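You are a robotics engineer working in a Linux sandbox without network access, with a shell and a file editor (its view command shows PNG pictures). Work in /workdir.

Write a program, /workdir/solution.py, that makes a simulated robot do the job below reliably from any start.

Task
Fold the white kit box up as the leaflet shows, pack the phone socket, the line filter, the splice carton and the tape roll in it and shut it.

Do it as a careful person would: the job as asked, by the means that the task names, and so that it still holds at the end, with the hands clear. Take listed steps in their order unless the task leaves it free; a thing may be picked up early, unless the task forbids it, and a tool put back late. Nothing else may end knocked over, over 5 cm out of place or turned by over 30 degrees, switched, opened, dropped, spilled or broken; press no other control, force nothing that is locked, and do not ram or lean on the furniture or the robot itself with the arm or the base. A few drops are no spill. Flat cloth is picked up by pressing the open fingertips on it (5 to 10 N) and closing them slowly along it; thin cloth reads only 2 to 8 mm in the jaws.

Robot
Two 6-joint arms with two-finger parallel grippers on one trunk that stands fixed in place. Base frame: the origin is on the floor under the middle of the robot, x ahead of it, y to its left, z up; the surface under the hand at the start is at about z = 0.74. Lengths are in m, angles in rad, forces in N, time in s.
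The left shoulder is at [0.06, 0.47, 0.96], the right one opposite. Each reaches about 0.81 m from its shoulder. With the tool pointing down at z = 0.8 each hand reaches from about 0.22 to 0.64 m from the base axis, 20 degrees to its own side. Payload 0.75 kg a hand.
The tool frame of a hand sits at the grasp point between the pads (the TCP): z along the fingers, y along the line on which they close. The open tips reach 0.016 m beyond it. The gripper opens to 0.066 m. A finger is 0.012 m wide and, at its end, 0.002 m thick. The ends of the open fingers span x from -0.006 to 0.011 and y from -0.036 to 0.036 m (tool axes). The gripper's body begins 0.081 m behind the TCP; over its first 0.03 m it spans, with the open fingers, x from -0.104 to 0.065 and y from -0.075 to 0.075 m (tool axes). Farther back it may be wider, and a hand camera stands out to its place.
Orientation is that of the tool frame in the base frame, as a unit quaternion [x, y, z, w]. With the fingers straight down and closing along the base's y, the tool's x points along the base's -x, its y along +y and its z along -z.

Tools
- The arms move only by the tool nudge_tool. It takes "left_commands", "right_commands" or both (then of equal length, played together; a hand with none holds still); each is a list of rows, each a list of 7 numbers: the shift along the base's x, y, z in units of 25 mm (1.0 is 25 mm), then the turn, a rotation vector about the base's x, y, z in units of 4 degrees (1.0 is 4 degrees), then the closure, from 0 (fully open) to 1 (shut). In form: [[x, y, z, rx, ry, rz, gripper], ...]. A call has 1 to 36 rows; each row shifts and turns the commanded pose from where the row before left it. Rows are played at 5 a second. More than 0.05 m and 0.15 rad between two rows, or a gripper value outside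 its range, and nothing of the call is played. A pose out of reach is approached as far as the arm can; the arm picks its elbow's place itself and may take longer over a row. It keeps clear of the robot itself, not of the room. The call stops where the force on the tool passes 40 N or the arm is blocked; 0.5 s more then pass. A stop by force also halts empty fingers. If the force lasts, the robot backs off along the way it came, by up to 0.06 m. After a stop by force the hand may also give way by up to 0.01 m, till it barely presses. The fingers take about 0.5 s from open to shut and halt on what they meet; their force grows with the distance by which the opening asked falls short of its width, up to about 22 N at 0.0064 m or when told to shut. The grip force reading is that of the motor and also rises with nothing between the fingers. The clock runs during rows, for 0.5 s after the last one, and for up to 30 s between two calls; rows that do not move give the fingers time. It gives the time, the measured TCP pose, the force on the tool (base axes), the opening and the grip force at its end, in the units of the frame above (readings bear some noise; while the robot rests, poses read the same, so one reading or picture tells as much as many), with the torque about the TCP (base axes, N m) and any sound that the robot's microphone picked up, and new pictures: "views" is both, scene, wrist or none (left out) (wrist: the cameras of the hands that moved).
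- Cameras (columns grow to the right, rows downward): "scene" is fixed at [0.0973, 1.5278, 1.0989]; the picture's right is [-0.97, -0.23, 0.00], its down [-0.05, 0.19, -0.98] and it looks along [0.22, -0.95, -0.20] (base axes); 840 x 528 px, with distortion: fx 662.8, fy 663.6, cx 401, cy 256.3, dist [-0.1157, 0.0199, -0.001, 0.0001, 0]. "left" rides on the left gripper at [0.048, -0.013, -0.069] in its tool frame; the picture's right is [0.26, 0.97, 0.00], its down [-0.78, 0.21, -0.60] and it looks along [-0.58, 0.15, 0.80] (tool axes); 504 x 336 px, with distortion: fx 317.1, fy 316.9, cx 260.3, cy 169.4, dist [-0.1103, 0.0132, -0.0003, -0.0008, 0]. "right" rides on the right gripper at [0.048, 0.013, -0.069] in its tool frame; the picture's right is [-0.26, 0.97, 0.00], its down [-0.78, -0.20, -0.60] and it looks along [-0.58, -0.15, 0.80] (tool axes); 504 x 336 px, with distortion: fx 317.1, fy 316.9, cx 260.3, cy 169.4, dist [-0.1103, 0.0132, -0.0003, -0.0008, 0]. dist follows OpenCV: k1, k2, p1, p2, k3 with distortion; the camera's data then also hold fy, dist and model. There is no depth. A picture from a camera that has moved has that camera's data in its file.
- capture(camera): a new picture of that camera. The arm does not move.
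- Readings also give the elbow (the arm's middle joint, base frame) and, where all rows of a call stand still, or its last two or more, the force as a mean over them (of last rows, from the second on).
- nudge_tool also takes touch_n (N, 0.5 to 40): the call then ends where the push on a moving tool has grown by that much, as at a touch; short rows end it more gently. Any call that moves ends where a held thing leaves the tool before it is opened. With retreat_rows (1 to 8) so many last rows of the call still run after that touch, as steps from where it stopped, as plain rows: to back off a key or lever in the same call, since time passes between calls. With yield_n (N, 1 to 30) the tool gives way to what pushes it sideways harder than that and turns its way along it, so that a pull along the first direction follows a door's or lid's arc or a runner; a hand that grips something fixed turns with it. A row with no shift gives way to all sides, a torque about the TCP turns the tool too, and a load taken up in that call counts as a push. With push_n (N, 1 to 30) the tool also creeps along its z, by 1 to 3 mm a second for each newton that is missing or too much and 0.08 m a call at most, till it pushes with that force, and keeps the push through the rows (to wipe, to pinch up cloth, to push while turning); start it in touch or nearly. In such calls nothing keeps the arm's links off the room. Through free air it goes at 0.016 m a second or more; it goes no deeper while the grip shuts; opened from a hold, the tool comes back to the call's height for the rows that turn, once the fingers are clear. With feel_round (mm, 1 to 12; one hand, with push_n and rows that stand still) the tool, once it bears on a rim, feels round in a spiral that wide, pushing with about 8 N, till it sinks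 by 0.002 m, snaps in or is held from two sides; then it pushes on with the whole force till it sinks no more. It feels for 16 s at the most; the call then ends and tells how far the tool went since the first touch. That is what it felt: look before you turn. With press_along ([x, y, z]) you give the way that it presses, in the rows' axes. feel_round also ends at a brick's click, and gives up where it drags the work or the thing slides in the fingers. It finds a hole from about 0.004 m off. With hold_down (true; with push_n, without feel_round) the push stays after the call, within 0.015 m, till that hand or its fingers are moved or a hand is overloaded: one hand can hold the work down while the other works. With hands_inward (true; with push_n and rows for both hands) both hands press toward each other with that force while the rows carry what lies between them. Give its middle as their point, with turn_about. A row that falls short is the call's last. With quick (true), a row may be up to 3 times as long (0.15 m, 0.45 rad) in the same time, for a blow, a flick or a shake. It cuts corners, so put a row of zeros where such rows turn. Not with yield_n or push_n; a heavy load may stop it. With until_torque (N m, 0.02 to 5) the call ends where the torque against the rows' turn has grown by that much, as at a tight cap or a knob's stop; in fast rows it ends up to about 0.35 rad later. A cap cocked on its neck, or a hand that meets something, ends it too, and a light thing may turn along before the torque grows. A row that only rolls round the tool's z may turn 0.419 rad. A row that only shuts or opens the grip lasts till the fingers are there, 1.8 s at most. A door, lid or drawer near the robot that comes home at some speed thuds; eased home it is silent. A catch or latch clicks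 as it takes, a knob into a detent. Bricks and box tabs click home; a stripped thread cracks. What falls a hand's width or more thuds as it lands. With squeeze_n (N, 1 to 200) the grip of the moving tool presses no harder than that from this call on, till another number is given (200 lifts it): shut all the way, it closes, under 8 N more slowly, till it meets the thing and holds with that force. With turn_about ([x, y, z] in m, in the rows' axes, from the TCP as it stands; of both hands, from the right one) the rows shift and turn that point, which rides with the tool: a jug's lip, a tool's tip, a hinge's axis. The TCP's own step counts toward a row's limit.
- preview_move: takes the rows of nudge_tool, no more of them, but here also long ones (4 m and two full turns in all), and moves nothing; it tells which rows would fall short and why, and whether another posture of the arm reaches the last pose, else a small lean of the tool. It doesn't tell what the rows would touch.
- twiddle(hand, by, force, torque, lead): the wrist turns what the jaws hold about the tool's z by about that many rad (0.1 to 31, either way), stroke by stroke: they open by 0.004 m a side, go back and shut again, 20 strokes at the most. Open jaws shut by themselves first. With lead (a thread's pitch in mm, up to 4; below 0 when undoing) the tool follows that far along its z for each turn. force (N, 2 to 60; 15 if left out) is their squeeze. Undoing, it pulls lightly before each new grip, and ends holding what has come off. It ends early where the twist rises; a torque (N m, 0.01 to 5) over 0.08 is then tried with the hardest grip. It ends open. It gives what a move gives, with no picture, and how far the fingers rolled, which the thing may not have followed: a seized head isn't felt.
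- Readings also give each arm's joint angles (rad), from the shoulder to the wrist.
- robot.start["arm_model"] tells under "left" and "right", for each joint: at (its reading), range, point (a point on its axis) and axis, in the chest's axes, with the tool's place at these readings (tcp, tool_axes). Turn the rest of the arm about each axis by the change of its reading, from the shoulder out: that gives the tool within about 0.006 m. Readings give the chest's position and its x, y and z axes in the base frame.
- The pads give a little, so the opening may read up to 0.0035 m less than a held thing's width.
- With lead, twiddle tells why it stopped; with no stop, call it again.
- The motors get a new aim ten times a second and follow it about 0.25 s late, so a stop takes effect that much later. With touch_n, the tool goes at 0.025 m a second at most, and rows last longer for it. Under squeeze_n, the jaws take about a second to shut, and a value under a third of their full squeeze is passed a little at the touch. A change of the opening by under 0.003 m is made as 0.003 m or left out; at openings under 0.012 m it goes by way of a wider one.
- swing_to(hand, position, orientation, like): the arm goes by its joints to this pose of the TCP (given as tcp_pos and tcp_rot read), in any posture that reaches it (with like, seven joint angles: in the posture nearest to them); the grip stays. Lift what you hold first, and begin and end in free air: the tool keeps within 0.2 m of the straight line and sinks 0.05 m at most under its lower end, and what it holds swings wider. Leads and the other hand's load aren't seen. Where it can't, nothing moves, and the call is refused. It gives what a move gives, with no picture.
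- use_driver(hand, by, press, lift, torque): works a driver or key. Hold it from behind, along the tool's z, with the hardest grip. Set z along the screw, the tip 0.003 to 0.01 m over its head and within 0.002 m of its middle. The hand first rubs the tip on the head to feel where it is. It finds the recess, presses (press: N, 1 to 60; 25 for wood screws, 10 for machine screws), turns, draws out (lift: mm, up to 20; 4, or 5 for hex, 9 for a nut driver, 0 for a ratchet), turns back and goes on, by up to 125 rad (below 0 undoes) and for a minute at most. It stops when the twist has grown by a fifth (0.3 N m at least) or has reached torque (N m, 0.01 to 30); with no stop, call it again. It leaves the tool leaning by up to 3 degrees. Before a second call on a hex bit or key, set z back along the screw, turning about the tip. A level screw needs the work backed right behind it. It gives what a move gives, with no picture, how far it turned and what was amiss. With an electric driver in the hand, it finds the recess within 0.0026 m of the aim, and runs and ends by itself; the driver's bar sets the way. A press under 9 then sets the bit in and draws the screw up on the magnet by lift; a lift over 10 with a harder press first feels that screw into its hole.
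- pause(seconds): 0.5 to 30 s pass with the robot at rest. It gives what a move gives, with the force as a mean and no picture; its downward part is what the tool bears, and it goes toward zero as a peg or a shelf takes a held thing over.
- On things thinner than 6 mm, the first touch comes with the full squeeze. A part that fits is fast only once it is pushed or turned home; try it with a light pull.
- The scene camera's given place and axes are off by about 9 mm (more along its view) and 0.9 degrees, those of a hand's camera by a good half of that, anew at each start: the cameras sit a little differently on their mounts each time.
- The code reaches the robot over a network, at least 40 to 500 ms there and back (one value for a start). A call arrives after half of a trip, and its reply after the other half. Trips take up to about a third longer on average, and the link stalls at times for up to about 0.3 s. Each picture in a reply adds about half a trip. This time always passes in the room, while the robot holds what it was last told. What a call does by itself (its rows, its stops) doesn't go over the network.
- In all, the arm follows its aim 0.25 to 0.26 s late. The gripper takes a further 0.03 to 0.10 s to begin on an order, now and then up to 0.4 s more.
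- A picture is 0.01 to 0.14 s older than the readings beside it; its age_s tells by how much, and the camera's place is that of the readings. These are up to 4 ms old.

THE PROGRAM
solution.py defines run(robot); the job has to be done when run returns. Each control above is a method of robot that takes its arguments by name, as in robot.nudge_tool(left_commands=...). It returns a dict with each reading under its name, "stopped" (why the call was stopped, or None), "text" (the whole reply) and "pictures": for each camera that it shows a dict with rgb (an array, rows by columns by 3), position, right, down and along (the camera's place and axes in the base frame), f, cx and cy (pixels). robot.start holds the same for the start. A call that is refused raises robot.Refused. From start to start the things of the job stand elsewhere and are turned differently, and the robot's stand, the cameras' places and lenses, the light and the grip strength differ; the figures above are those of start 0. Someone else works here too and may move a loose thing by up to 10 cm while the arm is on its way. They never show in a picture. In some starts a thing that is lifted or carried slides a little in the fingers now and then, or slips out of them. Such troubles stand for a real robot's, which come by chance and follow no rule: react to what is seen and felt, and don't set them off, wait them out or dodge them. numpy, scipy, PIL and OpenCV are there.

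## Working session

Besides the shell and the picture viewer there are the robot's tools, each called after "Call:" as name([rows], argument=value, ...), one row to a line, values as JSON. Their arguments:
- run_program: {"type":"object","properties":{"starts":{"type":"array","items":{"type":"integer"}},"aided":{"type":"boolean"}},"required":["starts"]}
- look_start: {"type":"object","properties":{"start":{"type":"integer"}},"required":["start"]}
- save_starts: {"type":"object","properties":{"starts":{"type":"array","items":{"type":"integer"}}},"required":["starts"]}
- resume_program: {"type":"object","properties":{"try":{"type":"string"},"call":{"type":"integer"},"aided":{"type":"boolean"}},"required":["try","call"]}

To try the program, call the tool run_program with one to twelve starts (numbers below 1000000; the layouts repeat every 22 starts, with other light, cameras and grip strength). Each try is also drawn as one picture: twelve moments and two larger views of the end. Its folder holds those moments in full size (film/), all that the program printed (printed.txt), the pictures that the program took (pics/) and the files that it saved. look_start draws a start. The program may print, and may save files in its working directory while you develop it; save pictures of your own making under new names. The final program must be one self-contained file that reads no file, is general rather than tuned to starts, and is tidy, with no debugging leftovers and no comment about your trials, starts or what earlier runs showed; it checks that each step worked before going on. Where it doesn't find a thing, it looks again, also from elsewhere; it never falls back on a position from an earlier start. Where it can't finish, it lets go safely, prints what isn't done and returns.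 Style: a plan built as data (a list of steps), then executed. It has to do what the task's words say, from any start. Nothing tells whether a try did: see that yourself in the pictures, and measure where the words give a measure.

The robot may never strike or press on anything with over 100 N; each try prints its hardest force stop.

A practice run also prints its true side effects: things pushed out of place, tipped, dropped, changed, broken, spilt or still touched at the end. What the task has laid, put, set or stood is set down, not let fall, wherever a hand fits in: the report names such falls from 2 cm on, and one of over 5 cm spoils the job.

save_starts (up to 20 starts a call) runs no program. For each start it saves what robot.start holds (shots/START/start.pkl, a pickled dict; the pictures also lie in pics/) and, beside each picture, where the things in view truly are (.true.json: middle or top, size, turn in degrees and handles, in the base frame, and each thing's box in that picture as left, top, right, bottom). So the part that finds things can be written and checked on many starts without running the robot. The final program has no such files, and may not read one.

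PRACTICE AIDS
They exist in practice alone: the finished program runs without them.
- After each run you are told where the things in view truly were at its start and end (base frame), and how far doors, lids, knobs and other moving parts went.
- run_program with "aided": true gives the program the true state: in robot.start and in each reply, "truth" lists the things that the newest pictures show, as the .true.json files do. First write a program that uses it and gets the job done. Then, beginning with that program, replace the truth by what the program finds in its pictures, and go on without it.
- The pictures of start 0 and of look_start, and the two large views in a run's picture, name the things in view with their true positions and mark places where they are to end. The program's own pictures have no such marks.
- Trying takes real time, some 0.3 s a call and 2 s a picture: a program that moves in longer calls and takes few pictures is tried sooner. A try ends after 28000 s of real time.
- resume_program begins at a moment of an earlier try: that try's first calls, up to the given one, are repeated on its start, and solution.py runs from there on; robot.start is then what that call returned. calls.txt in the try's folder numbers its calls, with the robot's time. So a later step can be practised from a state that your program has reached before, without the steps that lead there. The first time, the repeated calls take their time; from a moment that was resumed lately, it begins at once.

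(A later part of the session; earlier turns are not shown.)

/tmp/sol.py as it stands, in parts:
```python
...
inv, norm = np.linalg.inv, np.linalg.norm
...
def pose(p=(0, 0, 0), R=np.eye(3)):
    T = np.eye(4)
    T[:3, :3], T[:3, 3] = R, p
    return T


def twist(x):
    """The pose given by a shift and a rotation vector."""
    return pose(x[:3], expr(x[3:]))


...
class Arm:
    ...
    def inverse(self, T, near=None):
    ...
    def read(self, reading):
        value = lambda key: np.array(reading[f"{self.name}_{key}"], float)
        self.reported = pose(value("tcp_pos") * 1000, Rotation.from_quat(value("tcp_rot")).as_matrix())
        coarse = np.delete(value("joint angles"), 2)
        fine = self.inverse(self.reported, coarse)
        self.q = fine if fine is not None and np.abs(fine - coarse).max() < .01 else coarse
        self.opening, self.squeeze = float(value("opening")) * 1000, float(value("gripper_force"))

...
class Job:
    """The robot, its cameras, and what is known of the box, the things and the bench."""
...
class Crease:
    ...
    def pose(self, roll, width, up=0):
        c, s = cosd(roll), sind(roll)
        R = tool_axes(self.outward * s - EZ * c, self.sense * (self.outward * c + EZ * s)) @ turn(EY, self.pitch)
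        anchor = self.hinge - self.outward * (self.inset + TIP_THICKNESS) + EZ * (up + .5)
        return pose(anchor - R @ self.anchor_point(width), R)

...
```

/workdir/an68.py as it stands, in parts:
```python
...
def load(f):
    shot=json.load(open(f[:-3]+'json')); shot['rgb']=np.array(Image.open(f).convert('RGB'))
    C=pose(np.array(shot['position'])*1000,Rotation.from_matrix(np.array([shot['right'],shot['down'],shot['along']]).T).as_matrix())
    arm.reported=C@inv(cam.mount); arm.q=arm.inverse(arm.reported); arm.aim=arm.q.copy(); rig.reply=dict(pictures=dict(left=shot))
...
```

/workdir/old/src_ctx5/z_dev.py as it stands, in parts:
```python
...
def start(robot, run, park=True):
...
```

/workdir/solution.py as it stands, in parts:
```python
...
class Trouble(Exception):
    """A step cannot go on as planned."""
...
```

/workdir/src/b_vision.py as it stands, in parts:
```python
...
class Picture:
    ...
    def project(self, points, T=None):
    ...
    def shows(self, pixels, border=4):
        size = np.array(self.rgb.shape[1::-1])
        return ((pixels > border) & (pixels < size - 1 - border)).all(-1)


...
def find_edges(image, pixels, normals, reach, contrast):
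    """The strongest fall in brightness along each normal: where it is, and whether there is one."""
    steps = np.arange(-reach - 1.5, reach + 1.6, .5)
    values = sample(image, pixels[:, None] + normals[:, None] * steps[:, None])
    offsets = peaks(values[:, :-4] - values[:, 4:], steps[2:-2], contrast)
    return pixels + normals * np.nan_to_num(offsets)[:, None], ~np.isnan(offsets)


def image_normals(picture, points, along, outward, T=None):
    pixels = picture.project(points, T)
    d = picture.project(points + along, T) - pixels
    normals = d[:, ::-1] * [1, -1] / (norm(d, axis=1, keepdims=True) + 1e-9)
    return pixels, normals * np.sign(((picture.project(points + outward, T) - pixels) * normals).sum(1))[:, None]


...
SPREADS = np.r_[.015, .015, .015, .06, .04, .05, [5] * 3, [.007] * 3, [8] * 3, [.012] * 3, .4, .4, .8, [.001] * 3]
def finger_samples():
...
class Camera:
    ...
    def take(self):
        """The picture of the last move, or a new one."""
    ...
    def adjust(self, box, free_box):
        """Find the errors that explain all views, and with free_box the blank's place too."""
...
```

```bash
cd /workdir; ls src; cmp solution.py old/solution_072.py && echo same; grep -n "def find_fingers" -A95 src/*.py | head -220; cat an68.py
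```

```text
a_motion.py
b_vision.py
c_setup.py
d_strokes.py
e_fold.py
f_pack.py
g_plan.py
x1.py
x10.py
x11.py
x12.py
x13.py
x14.py
x2.py
x3.py
x4.py
x5.py
x6.py
x7.py
x8.py
x9.py
z_dev.py
same
src/b_vision.py:572:    def find_fingers(self):
src/b_vision.py-573-        """Against the brightest background of all views, find the fingers' edges and mask them."""
src/b_vision.py-574-        picture = self.views[0][0]
src/b_vision.py-575-        red = np.sort([view[0].smooth[..., 0] for view in self.views], 0)[-2]
src/b_vision.py-576-        self.hidden = cv2.dilate((red < .55 * np.median(red)).astype(np.uint8), square(9))
src/b_vision.py-577-        points, along, outward = finger_samples()
src/b_vision.py-578-        x = np.zeros(6)
src/b_vision.py-579-        for reach in (30, 15, 6, 3, 2):
src/b_vision.py-580-            pixels, normals = image_normals(picture, points, along, outward, twist(x) @ self.mount)
src/b_vision.py-581-            found, good = find_edges(-red, pixels, normals, reach, 25)
src/b_vision.py-582-            good &= picture.shows(found)
src/b_vision.py-583-
src/b_vision.py-584-            def errors(x, p=points[good], f=found[good], n=normals[good]):
src/b_vision.py-585-                return ((picture.project(p, twist(x) @ self.mount) - f) * n).sum(1)
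src/b_vision.py-586-            x = least_squares(lambda x: np.r_[errors(x), x / SPREADS[6:12] / 4], x, loss="soft_l1",
src/b_vision.py-587-                              f_scale=reach / 4, x_scale=SPREADS[6:12]).x
src/b_vision.py-588-        self.fingers = errors
src/b_vision.py-589-
src/b_vision.py-590-    def adjust(self, box, free_box):
src/b_vision.py-591-        """Find the errors that explain all views, and with free_box the blank's place too."""
src/b_vision.py-592-        def errors(x):
src/b_vision.py-593-            frame = box.but(*x[24:] * free_box).frame
src/b_vision.py-594-            parts = [x[:24] / SPREADS, x[24:] / 200]
src/b_vision.py-595-            for picture, seen, weight in self.views:
src/b_vision.py-596-                D = inv(frame @ seen) @ self.pose_at(picture.q, x[:24])
src/b_vision.py-597-                parts.append(weight @ np.r_[D[:3, 3], cv2.Rodrigues(D[:3, :3])[0].ravel()] * 1.2)
src/b_vision.py-598-            if self.fingers:
src/b_vision.py-599-                parts.append(self.fingers(x[6:12]) * 3)
src/b_vision.py-600-            return np.concatenate(parts)
src/b_vision.py-601-        fit = least_squares(errors, np.r_[self.values, 0, 0, 0], x_scale=np.r_[SPREADS, 10, 10, 1], loss="soft_l1", f_scale=3)
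src/b_vision.py-602-        self.adopt(fit.x[:24])
src/b_vision.py-603-        misfits = norm(fit.fun[27:27 + 6 * len(self.views)].reshape(-1, 6), axis=1)
src/b_vision.py-604-        box = box.but(*fit.x[24:] * free_box)
src/b_vision.py-605-        if len(self.views) > 5 and misfits.max() > max(12, 4 * np.median(misfits)):
src/b_vision.py-606-            del self.views[misfits.argmax()]
src/b_vision.py-607-            return self.adjust(box, free_box)
src/b_vision.py-608-        return box
src/b_vision.py-609-
src/b_vision.py-610-    def adopt(self, values):
src/b_vision.py-611-        self.values = np.array(values)
src/b_vision.py-612-        offsets, _, base, tool = self.values.reshape(4, 6)
src/b_vision.py-613-        self.arm.offsets, self.arm.base, self.arm.tool = offsets, twist(base), twist(tool)
src/b_vision.py-614-
src/b_vision.py-615-    def align(self, box, T):
src/b_vision.py-616-        """Shift the frame along the bench, the box with it, till it agrees with the robot's own readings at this pose."""
src/b_vision.py-617-        shift = (self.arm.forward(self.arm.solve(T)) - T)[:2, 3]
src/b_vision.py-618-        self.adopt(self.values + np.r_[np.zeros(12), shift, np.zeros(10)])
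src/b_vision.py-619-        return box.but(*shift)
src/b_vision.py-620-
src/b_vision.py-621-    def viewpoints(self, frame, extent, distances, floor, count):
src/b_vision.py-622-        """Joint angles from which the camera looks down at points within this extent of a frame's origin."""
src/b_vision.py-623-        arm, options = self.arm, []
src/b_vision.py-624-        for _ in range(8000):
src/b_vision.py-625-            tilt, nod, spin, *offset = self.rng.uniform(-1, 1, 6)
src/b_vision.py-626-            R = turn(EX, 40 * tilt) @ turn(EY, 35 * nod) @ turn(EZ, 140 * spin) @ DOWN
src/b_vision.py-627-            if (R @ self.mount[:3, 2])[2] > -.72:
src/b_vision.py-628-                continue
src/b_vision.py-629-            T = self.aim(carry(frame, np.multiply(offset, [*extent, 0])), self.rng.uniform(*distances), R)
src/b_vision.py-630-            x, _, z = T[:3, 3]
src/b_vision.py-631-            if 270 < x < 490 and 270 < x - 130 * R[0, 2] < 490 and z > floor and arm.room([T]) > .25:
src/b_vision.py-632-                q = arm.joints_for(T)
src/b_vision.py-633-                options += [q] * int(abs(q[3]) < 1.3 and abs(q[5]) < 2.6)
src/b_vision.py-634-            if len(options) == count:
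src/b_vision.py-635-                break
src/b_vision.py-636-        return options
src/b_vision.py-637-
src/b_vision.py-638-    def plan_views(self, box, count):
src/b_vision.py-639-        """Poses over the blank that tell most about the errors, in a short order."""
src/b_vision.py-640-        options, gains = self.viewpoints(box.frame @ pose(EY * 60), (50, 210), (230, 400), BENCH + 100, 120), []
src/b_vision.py-641-        for q in options:
src/b_vision.py-642-            C = inv(self.pose_at(q))
src/b_vision.py-643-            moved = [C @ self.pose_at(q, self.values + d) for d in np.diag(SPREADS) * .01]
src/b_vision.py-644-            J = np.array([np.r_[D[:3, 3] / .5, logr(D[:3, :3]) / .0015] for D in moved]).T * 100
src/b_vision.py-645-            gains.append(J.T @ J)
src/b_vision.py-646-        known, chosen = np.eye(24), []
src/b_vision.py-647-        while len(chosen) < min(count, len(options)):
src/b_vision.py-648-            k = max(set(range(len(options))) - set(chosen), key=lambda k: np.linalg.slogdet(known + gains[k])[1])
src/b_vision.py-649-            known = known + gains[k]
src/b_vision.py-650-            chosen.append(k)
src/b_vision.py-651-        return sorted((options[k] for k in chosen), key=lambda q: q[5] * np.sign(-self.arm.q[5] + 1e-9))
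import pickle,glob,json,sys
exec(''.join(open(f).read() for f in sorted(glob.glob('/workdir/src/[a-m]_*.py'))))
from PIL import Image
S=pickle.load(open('shots/672/start.pkl','rb'))
class R: start=S; Refused=Exception
job=Job(R); arm=job.left; cam=job.cameras[arm]; rig=job.rig
fs=sorted(glob.glob('runs/072_start672/pics/*_left.png'))[1:]
def load(f):
    shot=json.load(open(f[:-3]+'json')); shot['rgb']=np.array(Image.open(f).convert('RGB'))
    C=pose(np.array(shot['position'])*1000,Rotation.from_matrix(np.array([shot['right'],shot['down'],shot['along']]).T).as_matrix())
    arm.reported=C@inv(cam.mount); arm.q=arm.inverse(arm.reported); arm.aim=arm.q.copy(); rig.reply=dict(pictures=dict(left=shot))
it=iter(fs)
def travel(a,T,*x,**k):
    if k.get('views'): f=next(it); load(f); print(f[-12:-9],np.round(np.abs(arm.q-arm.solve(T)).max(),2),end=' | ')
rig.travel=travel; job.park=lambda a:None
print(calibrate(job,'left',13)); print(np.round(cam.values.reshape(4,6)*[1,1,1,1,1,1],3)); print(np.round((cam.values/SPREADS).reshape(4,6),1)); print(vars(job.box)['x'],job.box.y,job.box.yaw, cam.last.focal)
e=cam.fingers(cam.values[6:12]); print('finger res',len(e),np.round(np.abs(e).mean(),2),np.round(np.abs(e).max(),2))
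box=Box(394,165,7).but(angles={'left side':70})
for f in fs[-5:]:
    load(f); p=cam.take(); fit=locate_box([p],box,{}); print(f[-12:],round(fit.box.x,1),round(fit.box.y,1),round(fit.box.yaw,1),round(fit.share,2),round(fit.box.angles['left side']))
b=fit.box; frames=[b.toward(CREASING_PLACE,s).frame for s in np.linspace(0,1,7)]; grip=[-92,0,18]
ways=[(pitch,f) for pitch in (0,12,-12,24,-24,36,-36) for f in (np.array,flipped)]
w=arm.easiest(ways,lambda w:[F@placed(grip,w[1](leaning(EX,0,w[0]))) for F in frames[::3]]); print(w, np.round(arm.solve(frames[-1]@placed(grip,w[1](leaning(EX,0,w[0])))),2))
im=p.rgb.copy()
for x,y in p.project(finger_samples()[0],twist(cam.values[6:12])@cam.mount): cv2.circle(im,(int(x),int(y)),1,(255,0,0),-1)
Image.fromarray(im).resize((1008,672)).save('v/a.png')
```

View /workdir/v/a.png

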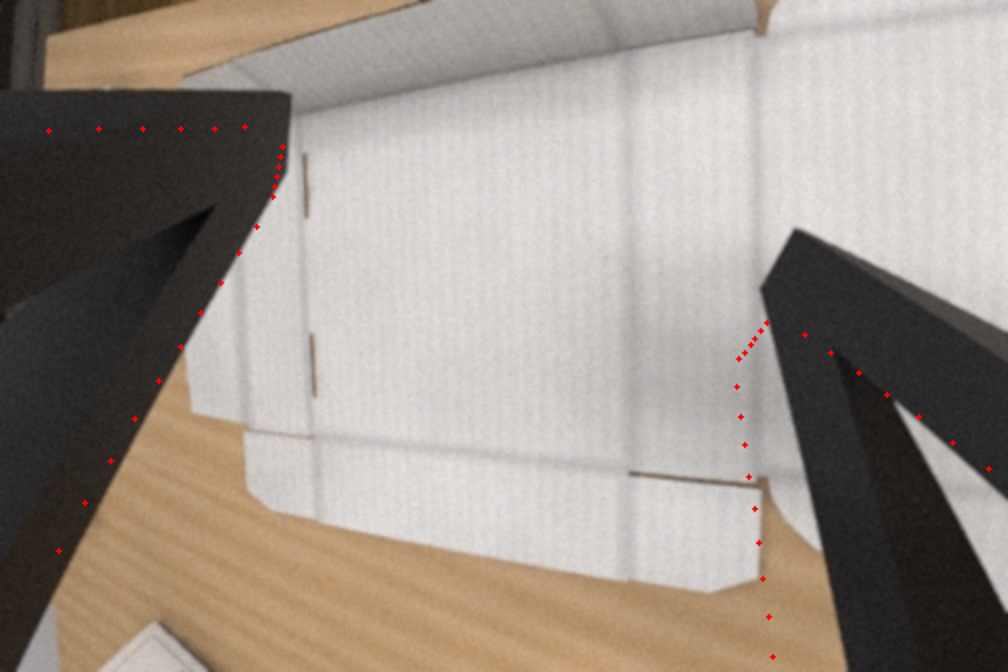

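```bash
cd /workdir; cat > /tmp/ed.py <<'EOF'
p='/workdir/src/b_vision.py'; s=open(p).read()
old=s[s.index("        points, along, outward = finger_samples()\n        x = np.zeros(6)\n"):s.index("    def adjust(self, box, free_box):")]
new='''        guesses = [np.array([x, y, 0, 0, 0, 0.]) for x in (0, -7, 7) for y in (0, -6, 6)]
        _, self.fingers = max((self.fit_fingers(picture, red, guess) for guess in guesses), key=lambda fit: fit[0])

    def fit_fingers(self, picture, red, x):
        """From this guess at the mount's error: how many points of the fingers' outline fit, and their errors."""
        points, along, outward = finger_samples()
        for reach in (30, 15, 6, 3, 2):
            pixels, normals = image_normals(picture, points, along, outward, twist(x) @ self.mount)
            found, good = find_edges(-red, pixels, normals, reach, 25)
            good &= picture.shows(found)

            def errors(x, p=points[good], f=found[good], n=normals[good]):
                return ((picture.project(p, twist(x) @ self.mount) - f) * n).sum(1)
            x = least_squares(lambda x: np.r_[errors(x), x / SPREADS[6:12] / 4], x, loss="soft_l1",
                              f_scale=reach / 4, x_scale=SPREADS[6:12]).x
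        return (np.abs(errors(x)) < 1.5).sum(), errors

'''
open(p,'w').write(s.replace(old,new))
EOF
python3 /tmp/ed.py
cat > an69.py <<'EOF'
import pickle,glob,json,sys,time
exec(''.join(open(f).read() for f in sorted(glob.glob('/workdir/src/[a-m]_*.py'))))
from PIL import Image
S=pickle.load(open('shots/672/start.pkl','rb'))
class R: start=S; Refused=Exception
def one(a):
    d,side=a
    job=Job(R); arm=getattr(job,side); cam=job.cameras[arm]; rig=job.rig
    fs=sorted(glob.glob(d+'/pics/*_%s.png'%side))[1:10]
    if len(fs)<6: return d,side,'few'
    ps=[]
    for f in fs:
        shot=json.load(open(f[:-3]+'json')); shot['rgb']=np.array(Image.open(f).convert('RGB'))
        C=pose(np.array(shot['position'])*1000,Rotation.from_matrix(np.array([shot['right'],shot['down'],shot['along']]).T).as_matrix())
        arm.reported=C@inv(cam.mount); arm.q=arm.inverse(arm.reported); rig.reply=dict(pictures={side:shot}); ps.append(cam.take())
    red=np.sort([p.smooth[...,0] for p in ps],0)[-2]
    t=time.process_time(); out=[]
    for g in [np.array([x, y, 0, 0, 0, 0.]) for x in (0, -7, 7) for y in (0, -6, 6)]:
        n,e=cam.fit_fingers(ps[0],red,g); x=least_squares(lambda x:np.r_[e(x),x/SPREADS[6:12]/4],np.zeros(6),x_scale=SPREADS[6:12]).x; out.append((n,x))
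    b=max(out,key=lambda o:o[0])
    return d[5:],side,[int(o[0]) for o in out],np.round(b[1]/SPREADS[6:12],1).tolist(),round(float(np.abs((b[1]-out[0][1])/SPREADS[6:12]).max()),2),round(time.process_time()-t,1)
if __name__=='__main__':
    from multiprocessing import Pool
    with Pool(4) as P:
        for r in P.imap(one,[(d,s) for d in sorted(glob.glob('runs/07[12]_*')) for s in ('left','right')]): print(*r,flush=True)
EOF
OMP_NUM_THREADS=1 timeout 100 python3 an69.py; timeout 60 python3 an68.py | tail -22; grep -n "^def calibrate" -A45 src/*.py | cut -d- -f3-
```

```text
071_start660 left [46, 46, 46, 46, 46, 46, 17, 11, 46] [-1.5, -0.1, 1.1, 1.4, 1.1, -0.9] 0.0 0.3
071_start660 right [50, 50, 50, 12, 19, 13, 50, 50, 50] [1.0, -0.7, -0.6, 0.2, -0.1, -0.9] 0.0 0.2
071_start661 left [52, 52, 52, 52, 20, 21, 52, 52, 52] [1.3, -0.8, -1.9, 0.4, -0.4, -0.5] 0.0 0.2
071_start661 right [49, 49, 49, 49, 49, 48, 49, 48, 48] [-0.6, -0.6, 0.4, -0.1, 0.3, 0.2] 0.0 0.2
071_start662 left [50, 50, 50, 50, 50, 50, 50, 50, 50] [-0.2, -1.1, -0.5, 0.1, -0.9, -0.4] 0.0 0.2
071_start662 right [51, 51, 51, 51, 51, 51, 51, 51, 51] [-0.1, -0.2, -1.2, -0.3, -0.1, 0.7] 0.0 0.2
071_start663 left [48, 48, 48, 48, 48, 48, 48, 48, 48] [-0.6, 0.5, 0.5, -0.0, 0.3, 0.6] 0.0 0.2
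071_start663 right [48, 48, 48, 48, 48, 48, 48, 19, 48] [-1.1, -0.5, 0.9, 0.3, 0.7, 0.6] 0.0 0.2
071_start664 left [47, 47, 47, 47, 47, 47, 24, 10, 47] [-1.3, -0.3, 0.4, 0.0, 0.4, 0.2] 0.0 0.3
071_start664 right [50, 50, 50, 50, 50, 19, 50, 50, 50] [-0.2, -0.7, -0.7, 1.1, -0.3, -0.2] 0.0 0.2
071_start665 left [52, 52, 52, 20, 12, 52, 52, 52, 52] [1.7, -0.4, -2.0, -0.2, 0.9, -0.7] 0.0 0.2
071_start665 right [48, 48, 48, 48, 48, 16, 48, 48, 48] [-0.0, -0.9, 0.6, 0.8, -0.4, 1.4] 0.0 0.2
071_start666 left [48, 48, 48, 48, 48, 48, 48, 43, 17] [-1.0, -0.6, 0.4, -0.9, 0.5, -1.2] 0.0 0.2
071_start666 right [45, 45, 45, 45, 45, 45, 45, 46, 7] [-2.0, -0.5, 1.5, -0.2, 1.2, 0.4] 0.04 0.3
071_start667 left [49, 49, 49, 49, 49, 49, 49, 49, 49] [-0.5, -0.7, 0.5, -0.1, -0.6, 0.8] 0.0 0.2
071_start667 right [50, 50, 50, 50, 50, 50, 50, 50, 50] [-0.3, 0.8, -1.0, 0.9, -0.6, -0.4] 0.0 0.2
071_start668 left [52, 52, 52, 52, 52, 52, 52, 52, 19] [0.7, -0.8, -1.6, -1.1, 2.1, -0.6] 0.0 0.2
071_start668 right [50, 23, 50, 50, 50, 50, 24, 50, 20] [-1.2, 0.7, -1.0, -0.5, 1.3, 0.7] 0.0 0.3
071_start669 left [52, 25, 52, 14, 19, 52, 52, 52, 52] [1.5, 0.2, -2.3, 0.5, 0.4, 1.4] 0.0 0.2
071_start669 right [49, 49, 49, 49, 49, 49, 49, 19, 10] [-1.0, -0.3, -0.6, -0.0, -0.6, -0.7] 0.0 0.3
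071_start670 left [50, 50, 50, 34, 50, 50, 50, 50, 21] [0.4, -1.1, 0.0, -0.3, -0.2, 0.1] 0.0 0.2
071_start670 right [50, 50, 50, 50, 50, 19, 50, 50, 50] [0.1, -0.1, -0.6, 0.8, 0.9, -0.5] 0.0 0.2
071_start671 left [50, 50, 50, 50, 19, 50, 50, 50, 50] [0.0, 0.6, -0.8, -1.3, 0.5, -0.8] 0.0 0.2
071_start671 right [49, 49, 49, 49, 49, 18, 49, 49, 49] [-0.6, -0.9, -0.2, 0.4, -0.2, 0.2] 0.0 0.2
072_start672 left [18, 10, 44, 44, 44, 44, 7, 44, 10] [-2.7, 0.0, 2.1, -0.9, -0.4, -1.4] 19.19 0.3
runs/072_start672 right few
072_start673 left [52, 52, 52, 52, 21, 52, 52, 52, 52] [0.3, 0.2, -2.0, -0.5, -0.7, -0.2] 0.0 0.2
072_start673 right [49, 49, 49, 49, 49, 18, 10, 49, 10] [-1.1, -0.9, -0.4, -0.1, -0.9, -0.5] 0.0 0.3
072_start674 left [48, 48, 48, 48, 44, 48, 48, 48, 48] [-0.7, 0.7, 0.5, -0.7, -0.2, -0.8] 0.0 0.2
072_start674 right [46, 46, 46, 46, 46, 46, 46, 46, 10] [-1.5, -0.3, 1.3, -0.1, 0.2, -0.6] 0.0 0.3
072_start675 left [50, 50, 50, 50, 14, 50, 50, 50, 50] [0.6, -0.2, 0.1, 1.4, 0.3, -0.4] 0.0 0.2
072_start675 right [47, 47, 47, 47, 47, 47, 46, 19, 47] [-1.2, -0.2, 0.6, 0.3, 1.1, 1.2] 0.0 0.3
072_start676 left [44, 44, 44, 44, 44, 44, 44, 44, 44] [-0.4, -0.4, 2.7, -0.0, 1.2, -0.2] 0.0 0.2
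072_start676 right [49, 49, 49, 49, 49, 49, 49, 24, 11] [-1.4, 0.1, -0.4, 0.6, 0.2, -0.9] 0.0 0.3
072_start677 left [52, 52, 52, 52, 23, 52, 52, 52, 52] [0.7, -0.6, -1.6, -0.5, -0.5, -0.3] 0.0 0.2
072_start677 right [49, 49, 49, 49, 49, 20, 49, 49, 49] [-0.3, -0.7, -0.4, 0.1, -0.2, -0.4] 0.0 0.2
072_start678 left [51, 51, 51, 51, 19, 51, 51, 51, 51] [1.4, -1.4, 0.3, -0.0, -0.2, -1.0] 0.0 0.2
072_start678 right [50, 50, 50, 30, 50, 24, 50, 50, 50] [0.7, -0.2, -0.7, 1.4, 1.0, -0.6] 0.0 0.2
072_start679 left [51, 51, 51, 51, 25, 51, 51, 51, 51] [0.9, 0.0, -1.1, -0.8, -0.1, 0.2] 0.0 0.2
072_start679 right [50, 50, 50, 8, 16, 17, 50, 50, 50] [1.2, -0.4, -1.0, 0.8, -0.4, -0.9] 0.0 0.2
072_start680 left [50, 50, 50, 50, 20, 50, 50, 50, 50] [0.3, 0.5, -0.7, -1.6, -1.0, -0.6] 0.0 0.2
072_start680 right [50, 50, 50, 50, 50, 50, 50, 50, 23] [-0.1, -0.2, 0.1, 1.4, 1.2, -0.3] 0.0 0.2
072_start681 left [49, 49, 49, 49, 14, 49, 49, 49, 49] [0.2, 0.0, 0.8, 0.5, -0.1, -0.4] 0.0 0.2
072_start681 right [49, 49, 49, 49, 49, 23, 49, 49, 49] [-0.0, -0.3, 0.4, -0.3, 0.1, 0.6] 0.0 0.2
072_start682 left [50, 50, 50, 50, 50, 50, 50, 50, 50] [0.3, -0.3, -0.1, -1.5, -0.4, -1.3] 0.0 0.2
072_start682 right [48, 48, 48, 48, 48, 48, 10, 33, 4] [-1.7, -1.0, -0.0, 0.6, 0.8, 0.7] 0.0 0.3
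072_start683 left [52, 52, 52, 52, 17, 52, 52, 52, 52] [1.1, 0.1, -1.8, 0.7, 0.5, -0.7] 0.0 0.2
072_start683 right [49, 49, 23, 24, 49, 15, 49, 49, 49] [0.2, -1.5, -1.2, 0.5, 1.2, 1.6] 0.0 0.2
004 0.0 | 006 0.02 | 008 0.01 | 009 0.0 | 011 0.01 | 013 1.37 | 014 1.39 | 016 0.0 | 018 0.01 | 022 0.01 | 023 0.01 | 025 0.0 | 026 0.01 | 028 0.01 | 030 0.61 | True
[[ 0.0000e+00 -2.0000e-03  4.0000e-03 -1.7000e-02 -6.0000e-03 -2.6000e-02]
 [-1.3437e+01  2.5300e-01  1.0408e+01 -4.0000e-03 -4.0000e-03 -9.0000e-03]
 [-2.1180e+00 -6.4100e-01 -2.8800e-01  1.0000e-03  0.0000e+00 -0.0000e+00]
 [ 1.2900e-01  7.3400e-01  7.8300e-01  1.0000e-03 -0.0000e+00  0.0000e+00]]
[[ 0.  -0.1  0.3 -0.3 -0.1 -0.5]
 [-2.7  0.1  2.1 -0.6 -0.6 -1.2]
 [-0.3 -0.1 -0.   0.1  0.  -0. ]
 [ 0.3  1.8  1.   0.6 -0.4  0. ]]
485.12457128335024 172.18098432328628 22.848758943106674 [317.1 316.9]
finger res 44 0.1 0.47
107_left.png 498.4 167.9 24.1 1.0 71
116_left.png 392.8 168.5 7.3 1.0 70
124_left.png 392.7 170.2 7.1 1.0 70
133_left.png 391.6 169.7 7.2 1.0 70
142_left.png 392.3 170.2 7.4 1.0 71
(0, <built-in function array>) [ 0.9   0.48  1.93  0.02  0.73 -0.64]
src/c_setup.py:222:def calibrate(job, hand, views):
    """Calibrate an arm and its camera on the blank. The left one finds the blank and so sets the frame for both."""
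    rig, arm = job.rig, job.rig.arms[hand]
    camera, sets_frame = job.cameras[arm], arm is job.left
    camera.forget()
    if not sets_frame:
        job.look()
    job.park(job.other(arm))
    box = find_blank(job) if sets_frame else job.box
    for q in camera.plan_views(box, views):
        rig.travel(arm, arm.true_pose(q), OPEN, views="wrist")
        if camera.add_view(camera.take(), box, 60 if len(camera.views) < 4 else 18):
            box = camera.adjust(box, sets_frame)
    if len(camera.views) < views * .6:
        raise Trouble(f"the {hand} camera saw the blank too seldom")
    camera.find_fingers()
    box = camera.adjust(box, sets_frame)
    job.box = box = camera.align(box, placed([290, 200, CARD_TOP], leaning(EX))) if sets_frame else box
    for picture, _, _ in camera.views:
        picture.pose = camera.pose_at(picture.q)
        job.bare |= bare_bench(picture)
    camera.views.clear()
    job.bare |= heights_of(box.points()) > 0
    job.touch()
    job.look()
    return norm((job.box.frame - box.frame)[:3, 3]) < 5
```

```bash
cd /workdir; cat > /tmp/ed.py <<'EOF'
p='/workdir/src/b_vision.py'; s=open(p).read()
old='''        _, self.fingers = max((self.fit_fingers(picture, red, guess) for guess in guesses), key=lambda fit: fit[0])
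'''
new='''        count, errors = max((self.fit_fingers(picture, red, guess) for guess in guesses), key=lambda fit: fit[0])
        if count < 30:
            raise Trouble("the fingers' outline is not found in the hand's camera")
        self.fingers = errors
'''
assert old in s
open(p,'w').write(s.replace(old,new))
EOF
python3 /tmp/ed.py; cat src/[a-m]_*.py > solution.py; python3 -m py_compile solution.py && python3 -m pyflakes solution.py 2>&1 | head; diff old/solution_072.py solution.py; grep -n "def forget" -A8 solution.py; grep -n "calibrate" solution.py; grep -n "^class Trouble" solution.py; timeout 60 python3 an68.py | grep -E "True|False|finger res"; cp solution.py old/solution_073.py; cp -r src old/src_073
```

```text
python3.13: No module named pyflakes
961a962,969
>         guesses = [np.array([x, y, 0, 0, 0, 0.]) for x in (0, -7, 7) for y in (0, -6, 6)]
>         count, errors = max((self.fit_fingers(picture, red, guess) for guess in guesses), key=lambda fit: fit[0])
>         if count < 30:
>             raise Trouble("the fingers' outline is not found in the hand's camera")
>         self.fingers = errors
> 
>     def fit_fingers(self, picture, red, x):
>         """From this guess at the mount's error: how many points of the fingers' outline fit, and their errors."""
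963d970
<         x = np.zeros(6)
973c980
<         self.fingers = errors
---
>         return (np.abs(errors(x)) < 1.5).sum(), errors
905:    def forget(self):
906-        self.views, self.fingers, self.tints, self.hidden = [], None, None, None
907-        self.adopt(np.zeros(24))
908-
909-    def pose_at(self, q, values=None):
910-        offsets, mount, base, tool = (self.values if values is None else values).reshape(4, 6)
911-        return twist(base) @ self.arm.forward(q + offsets) @ twist(tool) @ twist(mount) @ self.mount
912-
913-    def take(self):
897:    """A hand's camera. Its pictures of the flat blank and of the fingers calibrate it and its arm."""
1100:    def calibrated(self):
1203:        arm = min(self.calibrated(), key=lambda arm: norm(arm.shoulder - point))
1265:def calibrate(job, hand, views):
2028:    """Put aside the things that lie where the box is to be folded, as far as the calibrated hands can."""
2040:        if any(transfer(job, arm, name, aside) for name in in_the_way for arm in job.calibrated()[::-1]):
2107:    Step("blank found and left hand calibrated", calibrate, ("left", 13), 3),
2111:    Step("right hand calibrated", calibrate, ("right", 8), 3),
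17:class Trouble(Exception):
004 0.0 | 006 0.02 | 008 0.01 | 009 0.0 | 011 0.01 | 013 1.37 | 014 1.39 | 016 0.0 | 018 0.01 | 022 0.01 | 023 0.01 | 025 0.0 | 026 0.01 | 028 0.01 | 030 0.61 | True
finger res 44 0.1 0.47
```

Call:
run_program(starts=[672,684,685,686,687,688,689,690,691,692,693])

```text
start 672: the program ran to its end; ended at 1693 s after 598 calls; force stops 0; side effects: none; picture: runs/074_start672/film.png
truly, at the start (base frame, m): white kit box middle [0.486, 0.17, 0.741], turned 23.0 degrees; phone socket middle [0.322, -0.118, 0.752], turned -173.0 degrees; white kit box inside top [0.485, 0.171, 0.742], turned 23.0 degrees; line filter middle [0.399, -0.183, 0.751], turned 178.0 degrees; splice carton middle [0.417, -0.117, 0.752], turned 1.0 degrees; tape roll middle [0.598, -0.177, 0.749], turned -122.0 degrees; white kit box left side middle [0.377, 0.125, 0.741], turned to 0.0 degrees (shut 90.0, open 0.0); white kit box left back ear middle [0.332, 0.236, 0.741], turned to 0.0 degrees (shut 90.0, open 0.0); white kit box back wall middle [0.439, 0.281, 0.741], turned to -0.0 degrees (shut 90.0, open 0.0); white kit box left front ear middle [0.424, 0.013, 0.741], turned to -0.0 degrees (shut 90.0, open 0.0); white kit box front wall middle [0.532, 0.059, 0.741], turned to -0.0 degrees (shut 90.0, open 0.0); white kit box wall top middle [0.543, 0.032, 0.741], turned to -0.0 degrees (shut 90.0, open 0.0); white kit box left lid wing middle [0.293, 0.351, 0.741], turned to 0.0 degrees (shut 90.0, open 0.0); white kit box right side middle [0.594, 0.215, 0.741], turned to 0.0 degrees (shut 90.0, open 0.0); white kit box lid middle [0.394, 0.39, 0.741], turned to 0.0 degrees (shut 90.0, open 0.0); white kit box inner wall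 middle [0.554, 0.007, 0.741], turned to -0.0 degrees (shut 90.0, open 0.0)
truly, at the end (base frame, m): white kit box inside top [0.38, 0.124, 0.742], turned -1.0 degrees; white kit box back wall middle [0.381, 0.218, 0.767], turned to 87.8 degrees (shut 90.0, open 0.0); white kit box lid middle [0.38, 0.128, 0.79], turned to 94.1 degrees (shut 90.0, open 0.0); white kit box left lid wing middle [0.292, 0.127, 0.769], turned to 89.6 degrees (shut 90.0, open 0.0); white kit box left side middle [0.289, 0.125, 0.767], turned to 91.0 degrees (shut 90.0, open 0.0); white kit box right lid wing middle [0.466, 0.124, 0.769], turned to 93.4 degrees (shut 90.0, open 0.0); white kit box right side middle [0.47, 0.121, 0.767], turned to 91.3 degrees (shut 90.0, open 0.0); white kit box wall top middle [0.378, 0.03, 0.793], turned to 90.7 degrees (shut 90.0, open 0.0); white kit box lid flap middle [0.378, 0.037, 0.765], turned to 85.8 degrees (shut 90.0, open 0.0); white kit box inner wall middle [0.378, 0.033, 0.767], turned to 88.5 degrees (shut 90.0, open 0.0)
truly, parts that move: white kit box left side turns from 90 (shut) to 0 (open) degrees: 0 at the start, 0 to 141.5 on the way, 91 at the end; white kit box left back ear turns from 90 (shut) to 0 (open) degrees: 0 at the start, -9.2 to 142.5 on the way, 89.5 at the end; white kit box back wall turns from 90 (shut) to 0 (open) degrees: -0 at the start, -2.2 to 90.5 on the way, 87.8 at the end; white kit box left front ear turns from 90 (shut) to 0 (open) degrees: -0 at the start, -9.3 to 136.2 on the way, 89.6 at the end; white kit box front wall turns from 90 (shut) to 0 (open) degrees: -0 at the start, -0.1 to 93.1 on the way, 89.5 at the end; white kit box wall top turns from 90 (shut) to 0 (open) degrees: -0 at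 the start, -0.1 to 102.6 on the way, 90.7 at the end; white kit box left lid wing turns from 90 (shut) to 0 (open) degrees: 0 at the start, 0 to 172 on the way, 89.6 at the end; white kit box right side turns from 90 (shut) to 0 (open) degrees: 0 at the start, 0 to 146.2 on the way, 91.3 at the end
The box is folded, packed and shut.

start 684: the program ran to its end; ended at 1699 s after 574 calls; force stops 0; side effects: none; picture: runs/074_start684/film.png
truly, at the start (base frame, m): white kit box middle [0.411, 0.174, 0.741], turned 37.0 degrees; phone socket middle [0.328, -0.153, 0.752], turned -175.0 degrees; white kit box inside top [0.41, 0.175, 0.742], turned 37.0 degrees; line filter middle [0.454, -0.099, 0.751], turned 161.0 degrees; splice carton middle [0.603, -0.187, 0.752], turned -37.0 degrees; tape roll middle [0.553, -0.097, 0.749], turned -158.0 degrees; white kit box left side middle [0.317, 0.104, 0.741], turned to 0.0 degrees (shut 90.0, open 0.0); white kit box left back ear middle [0.246, 0.201, 0.741], turned to 0.0 degrees (shut 90.0, open 0.0); white kit box back wall middle [0.339, 0.271, 0.741], turned to -0.0 degrees (shut 90.0, open 0.0); white kit box left front ear middle [0.389, 0.007, 0.741], turned to -0.0 degrees (shut 90.0, open 0.0); white kit box front wall middle [0.483, 0.077, 0.741], turned to -0.0 degrees (shut 90.0, open 0.0); white kit box wall top middle [0.5, 0.054, 0.741], turned to -0.0 degrees (shut 90.0, open 0.0); white kit box right side middle [0.505, 0.244, 0.741], turned to -0.0 degrees (shut 90.0, open 0.0); white kit box left lid wing middle [0.18, 0.304, 0.741], turned to 0.0 degrees (shut 90.0, open 0.0); white kit box right back ear middle [0.433, 0.34, 0.741], turned to 0.0 degrees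 (shut 90.0, open 0.0); white kit box lid middle [0.269, 0.365, 0.741], turned to -0.0 degrees (shut 90.0, open 0.0)
truly, at the end (base frame, m): white kit box back wall middle [0.385, 0.222, 0.767], turned to 89.2 degrees (shut 90.0, open 0.0); white kit box lid middle [0.384, 0.131, 0.791], turned to 92.1 degrees (shut 90.0, open 0.0); white kit box left lid wing middle [0.297, 0.128, 0.77], turned to 89.5 degrees (shut 90.0, open 0.0); white kit box left side middle [0.294, 0.127, 0.767], turned to 90.8 degrees (shut 90.0, open 0.0); white kit box right lid wing middle [0.471, 0.127, 0.77], turned to 91.7 degrees (shut 90.0, open 0.0); white kit box right side middle [0.475, 0.126, 0.767], turned to 91.2 degrees (shut 90.0, open 0.0); white kit box wall top middle [0.384, 0.034, 0.793], turned to 95.8 degrees (shut 90.0, open 0.0)
truly, parts that move: white kit box left side turns from 90 (shut) to 0 (open) degrees: 0 at the start, 0 to 140.4 on the way, 90.8 at the end; white kit box left back ear turns from 90 (shut) to 0 (open) degrees: 0 at the start, -10.7 to 140.8 on the way, 89.6 at the end; white kit box back wall turns from 90 (shut) to 0 (open) degrees: -0 at the start, -1 to 90.5 on the way, 89.2 at the end; white kit box left front ear turns from 90 (shut) to 0 (open) degrees: -0 at the start, -7.3 to 137.4 on the way, 89.6 at the end; white kit box front wall turns from 90 (shut) to 0 (open) degrees: -0 at the start, -0.1 to 93.8 on the way, 89.5 at the end; white kit box wall top turns from 90 (shut) to 0 (open) degrees: -0 at the start, -0.1 to 101.5 on the way, 95.8 at the end; white kit box right side turns from 90 (shut) to 0 (open) degrees: -0 at the start, -0 to 143.5 on the way, 91.2 at the end; white kit box left lid wing turns from 90 (shut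) to 0 (open) degrees: 0 at the start, 0 to 172 on the way, 89.5 at the end
line filter packed: the line filter is no longer under the hand
The box is folded, packed and shut.

start 685: the program ran to its end; ended at 1721 s after 501 calls; force stops 0; side effects: none; picture: runs/074_start685/film.png
truly, at the start (base frame, m): white kit box middle [0.48, 0.017, 0.741], turned 5.0 degrees; phone socket middle [0.362, -0.23, 0.752], turned -29.0 degrees; white kit box inside top [0.48, 0.018, 0.742], turned 5.0 degrees; line filter middle [0.44, -0.242, 0.751], turned -89.0 degrees; splice carton middle [0.613, -0.266, 0.752], turned -68.0 degrees; tape roll middle [0.515, -0.204, 0.751], turned 107.0 degrees; white kit box left back ear middle [0.354, 0.126, 0.741], turned to 0.0 degrees (shut 90.0, open 0.0); white kit box left side middle [0.364, 0.006, 0.741], turned to -0.0 degrees (shut 90.0, open 0.0); white kit box back wall middle [0.47, 0.137, 0.741], turned to 0.0 degrees (shut 90.0, open 0.0); white kit box left lid wing middle [0.351, 0.248, 0.741], turned to 0.0 degrees (shut 90.0, open 0.0); white kit box left front ear middle [0.374, -0.115, 0.741], turned to -0.0 degrees (shut 90.0, open 0.0); white kit box inner wall middle [0.496, -0.16, 0.741], turned to 0.0 degrees (shut 90.0, open 0.0); white kit box lid middle [0.46, 0.253, 0.741], turned to 0.0 degrees (shut 90.0, open 0.0); white kit box front wall middle [0.491, -0.104, 0.741], turned to 0.0 degrees (shut 90.0, open 0.0); white kit box wall top middle [0.493, -0.132, 0.741], turned to -0.0 degrees (shut 90.0, open 0.0); white kit box right back ear middle [0.586, 0.146, 0.741], turned to 0.0 degrees (shut 90.0, open 0.0)
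truly, at the end (base frame, m): white kit box middle [0.374, 0.108, 0.741], turned 10.0 degrees; phone socket middle [0.362, -0.23, 0.752], turned -29.0 degrees; line filter middle [0.44, -0.242, 0.751], turned -89.0 degrees; splice carton middle [0.613, -0.266, 0.752], turned -68.0 degrees; tape roll middle [0.513, -0.203, 0.749], turned 110.0 degrees; white kit box lid flap middle [0.319, 0.435, 0.792], turned to 70.5 degrees (shut 90.0, open 0.0); white kit box left lid wing middle [0.248, 0.328, 0.782], turned to 89.9 degrees (shut 90.0, open 0.0); white kit box lid middle [0.335, 0.341, 0.76], turned to -3.4 degrees (shut 90.0, open 0.0); white kit box right lid wing middle [0.42, 0.357, 0.781], turned to 93.0 degrees (shut 90.0, open 0.0); white kit box left back ear middle [0.296, 0.19, 0.767], turned to 87.5 degrees (shut 90.0, open 0.0); white kit box back wall middle [0.354, 0.227, 0.745], turned to 10.0 degrees (shut 90.0, open 0.0); white kit box right back ear middle [0.421, 0.211, 0.767], turned to 86.0 degrees (shut 90.0, open 0.0); white kit box left side middle [0.284, 0.093, 0.767], turned to 90.0 degrees (shut 90.0, open 0.0); white kit box right side middle [0.464, 0.123, 0.767], turned to 89.8 degrees (shut 90.0, open 0.0); white kit box wall top middle [0.39, 0.017, 0.793], turned to 96.9 degrees (shut 90.0, open 0.0)
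truly, parts that move: white kit box left back ear turns from 90 (shut) to 0 (open) degrees: 0 at the start, -7.1 to 143.6 on the way, 87.5 at the end; white kit box left side turns from 90 (shut) to 0 (open) degrees: -0 at the start, -0 to 140.4 on the way, 90 at the end; white kit box back wall turns from 90 (shut) to 0 (open) degrees: 0 at the start, -3.9 to 90.5 on the way, 10 at the end; white kit box left lid wing turns from 90 (shut) to 0 (open) degrees: 0 at the start, 0 to 172 on the way, 89.9 at the end; white kit box left front ear turns from 90 (shut) to 0 (open) degrees: -0 at the start, -7.1 to 135.8 on the way, 89.6 at the end; white kit box inner wall turns from 90 (shut) to 0 (open) degrees: 0 at the start, -0.1 to 106.3 on the way, 82.3 at the end; white kit box lid turns from 90 (shut) to 0 (open) degrees: 0 at the start, -9.3 to 21.7 on the way, -3.4 at the end; white kit box front wall turns from 90 (shut) to 0 (open) degrees: 0 at the start, -0.1 to 93 on the way, 89.5 at the end
Not done: back wall and lid up; phone socket packed; line filter packed; splice carton packed; tape roll packed; all four seen in the box; lid still up; lid shut

start 686: the program ran to its end; ended at 1724 s after 551 calls; force stops 0; side effects: none; picture: runs/074_start686/film.png
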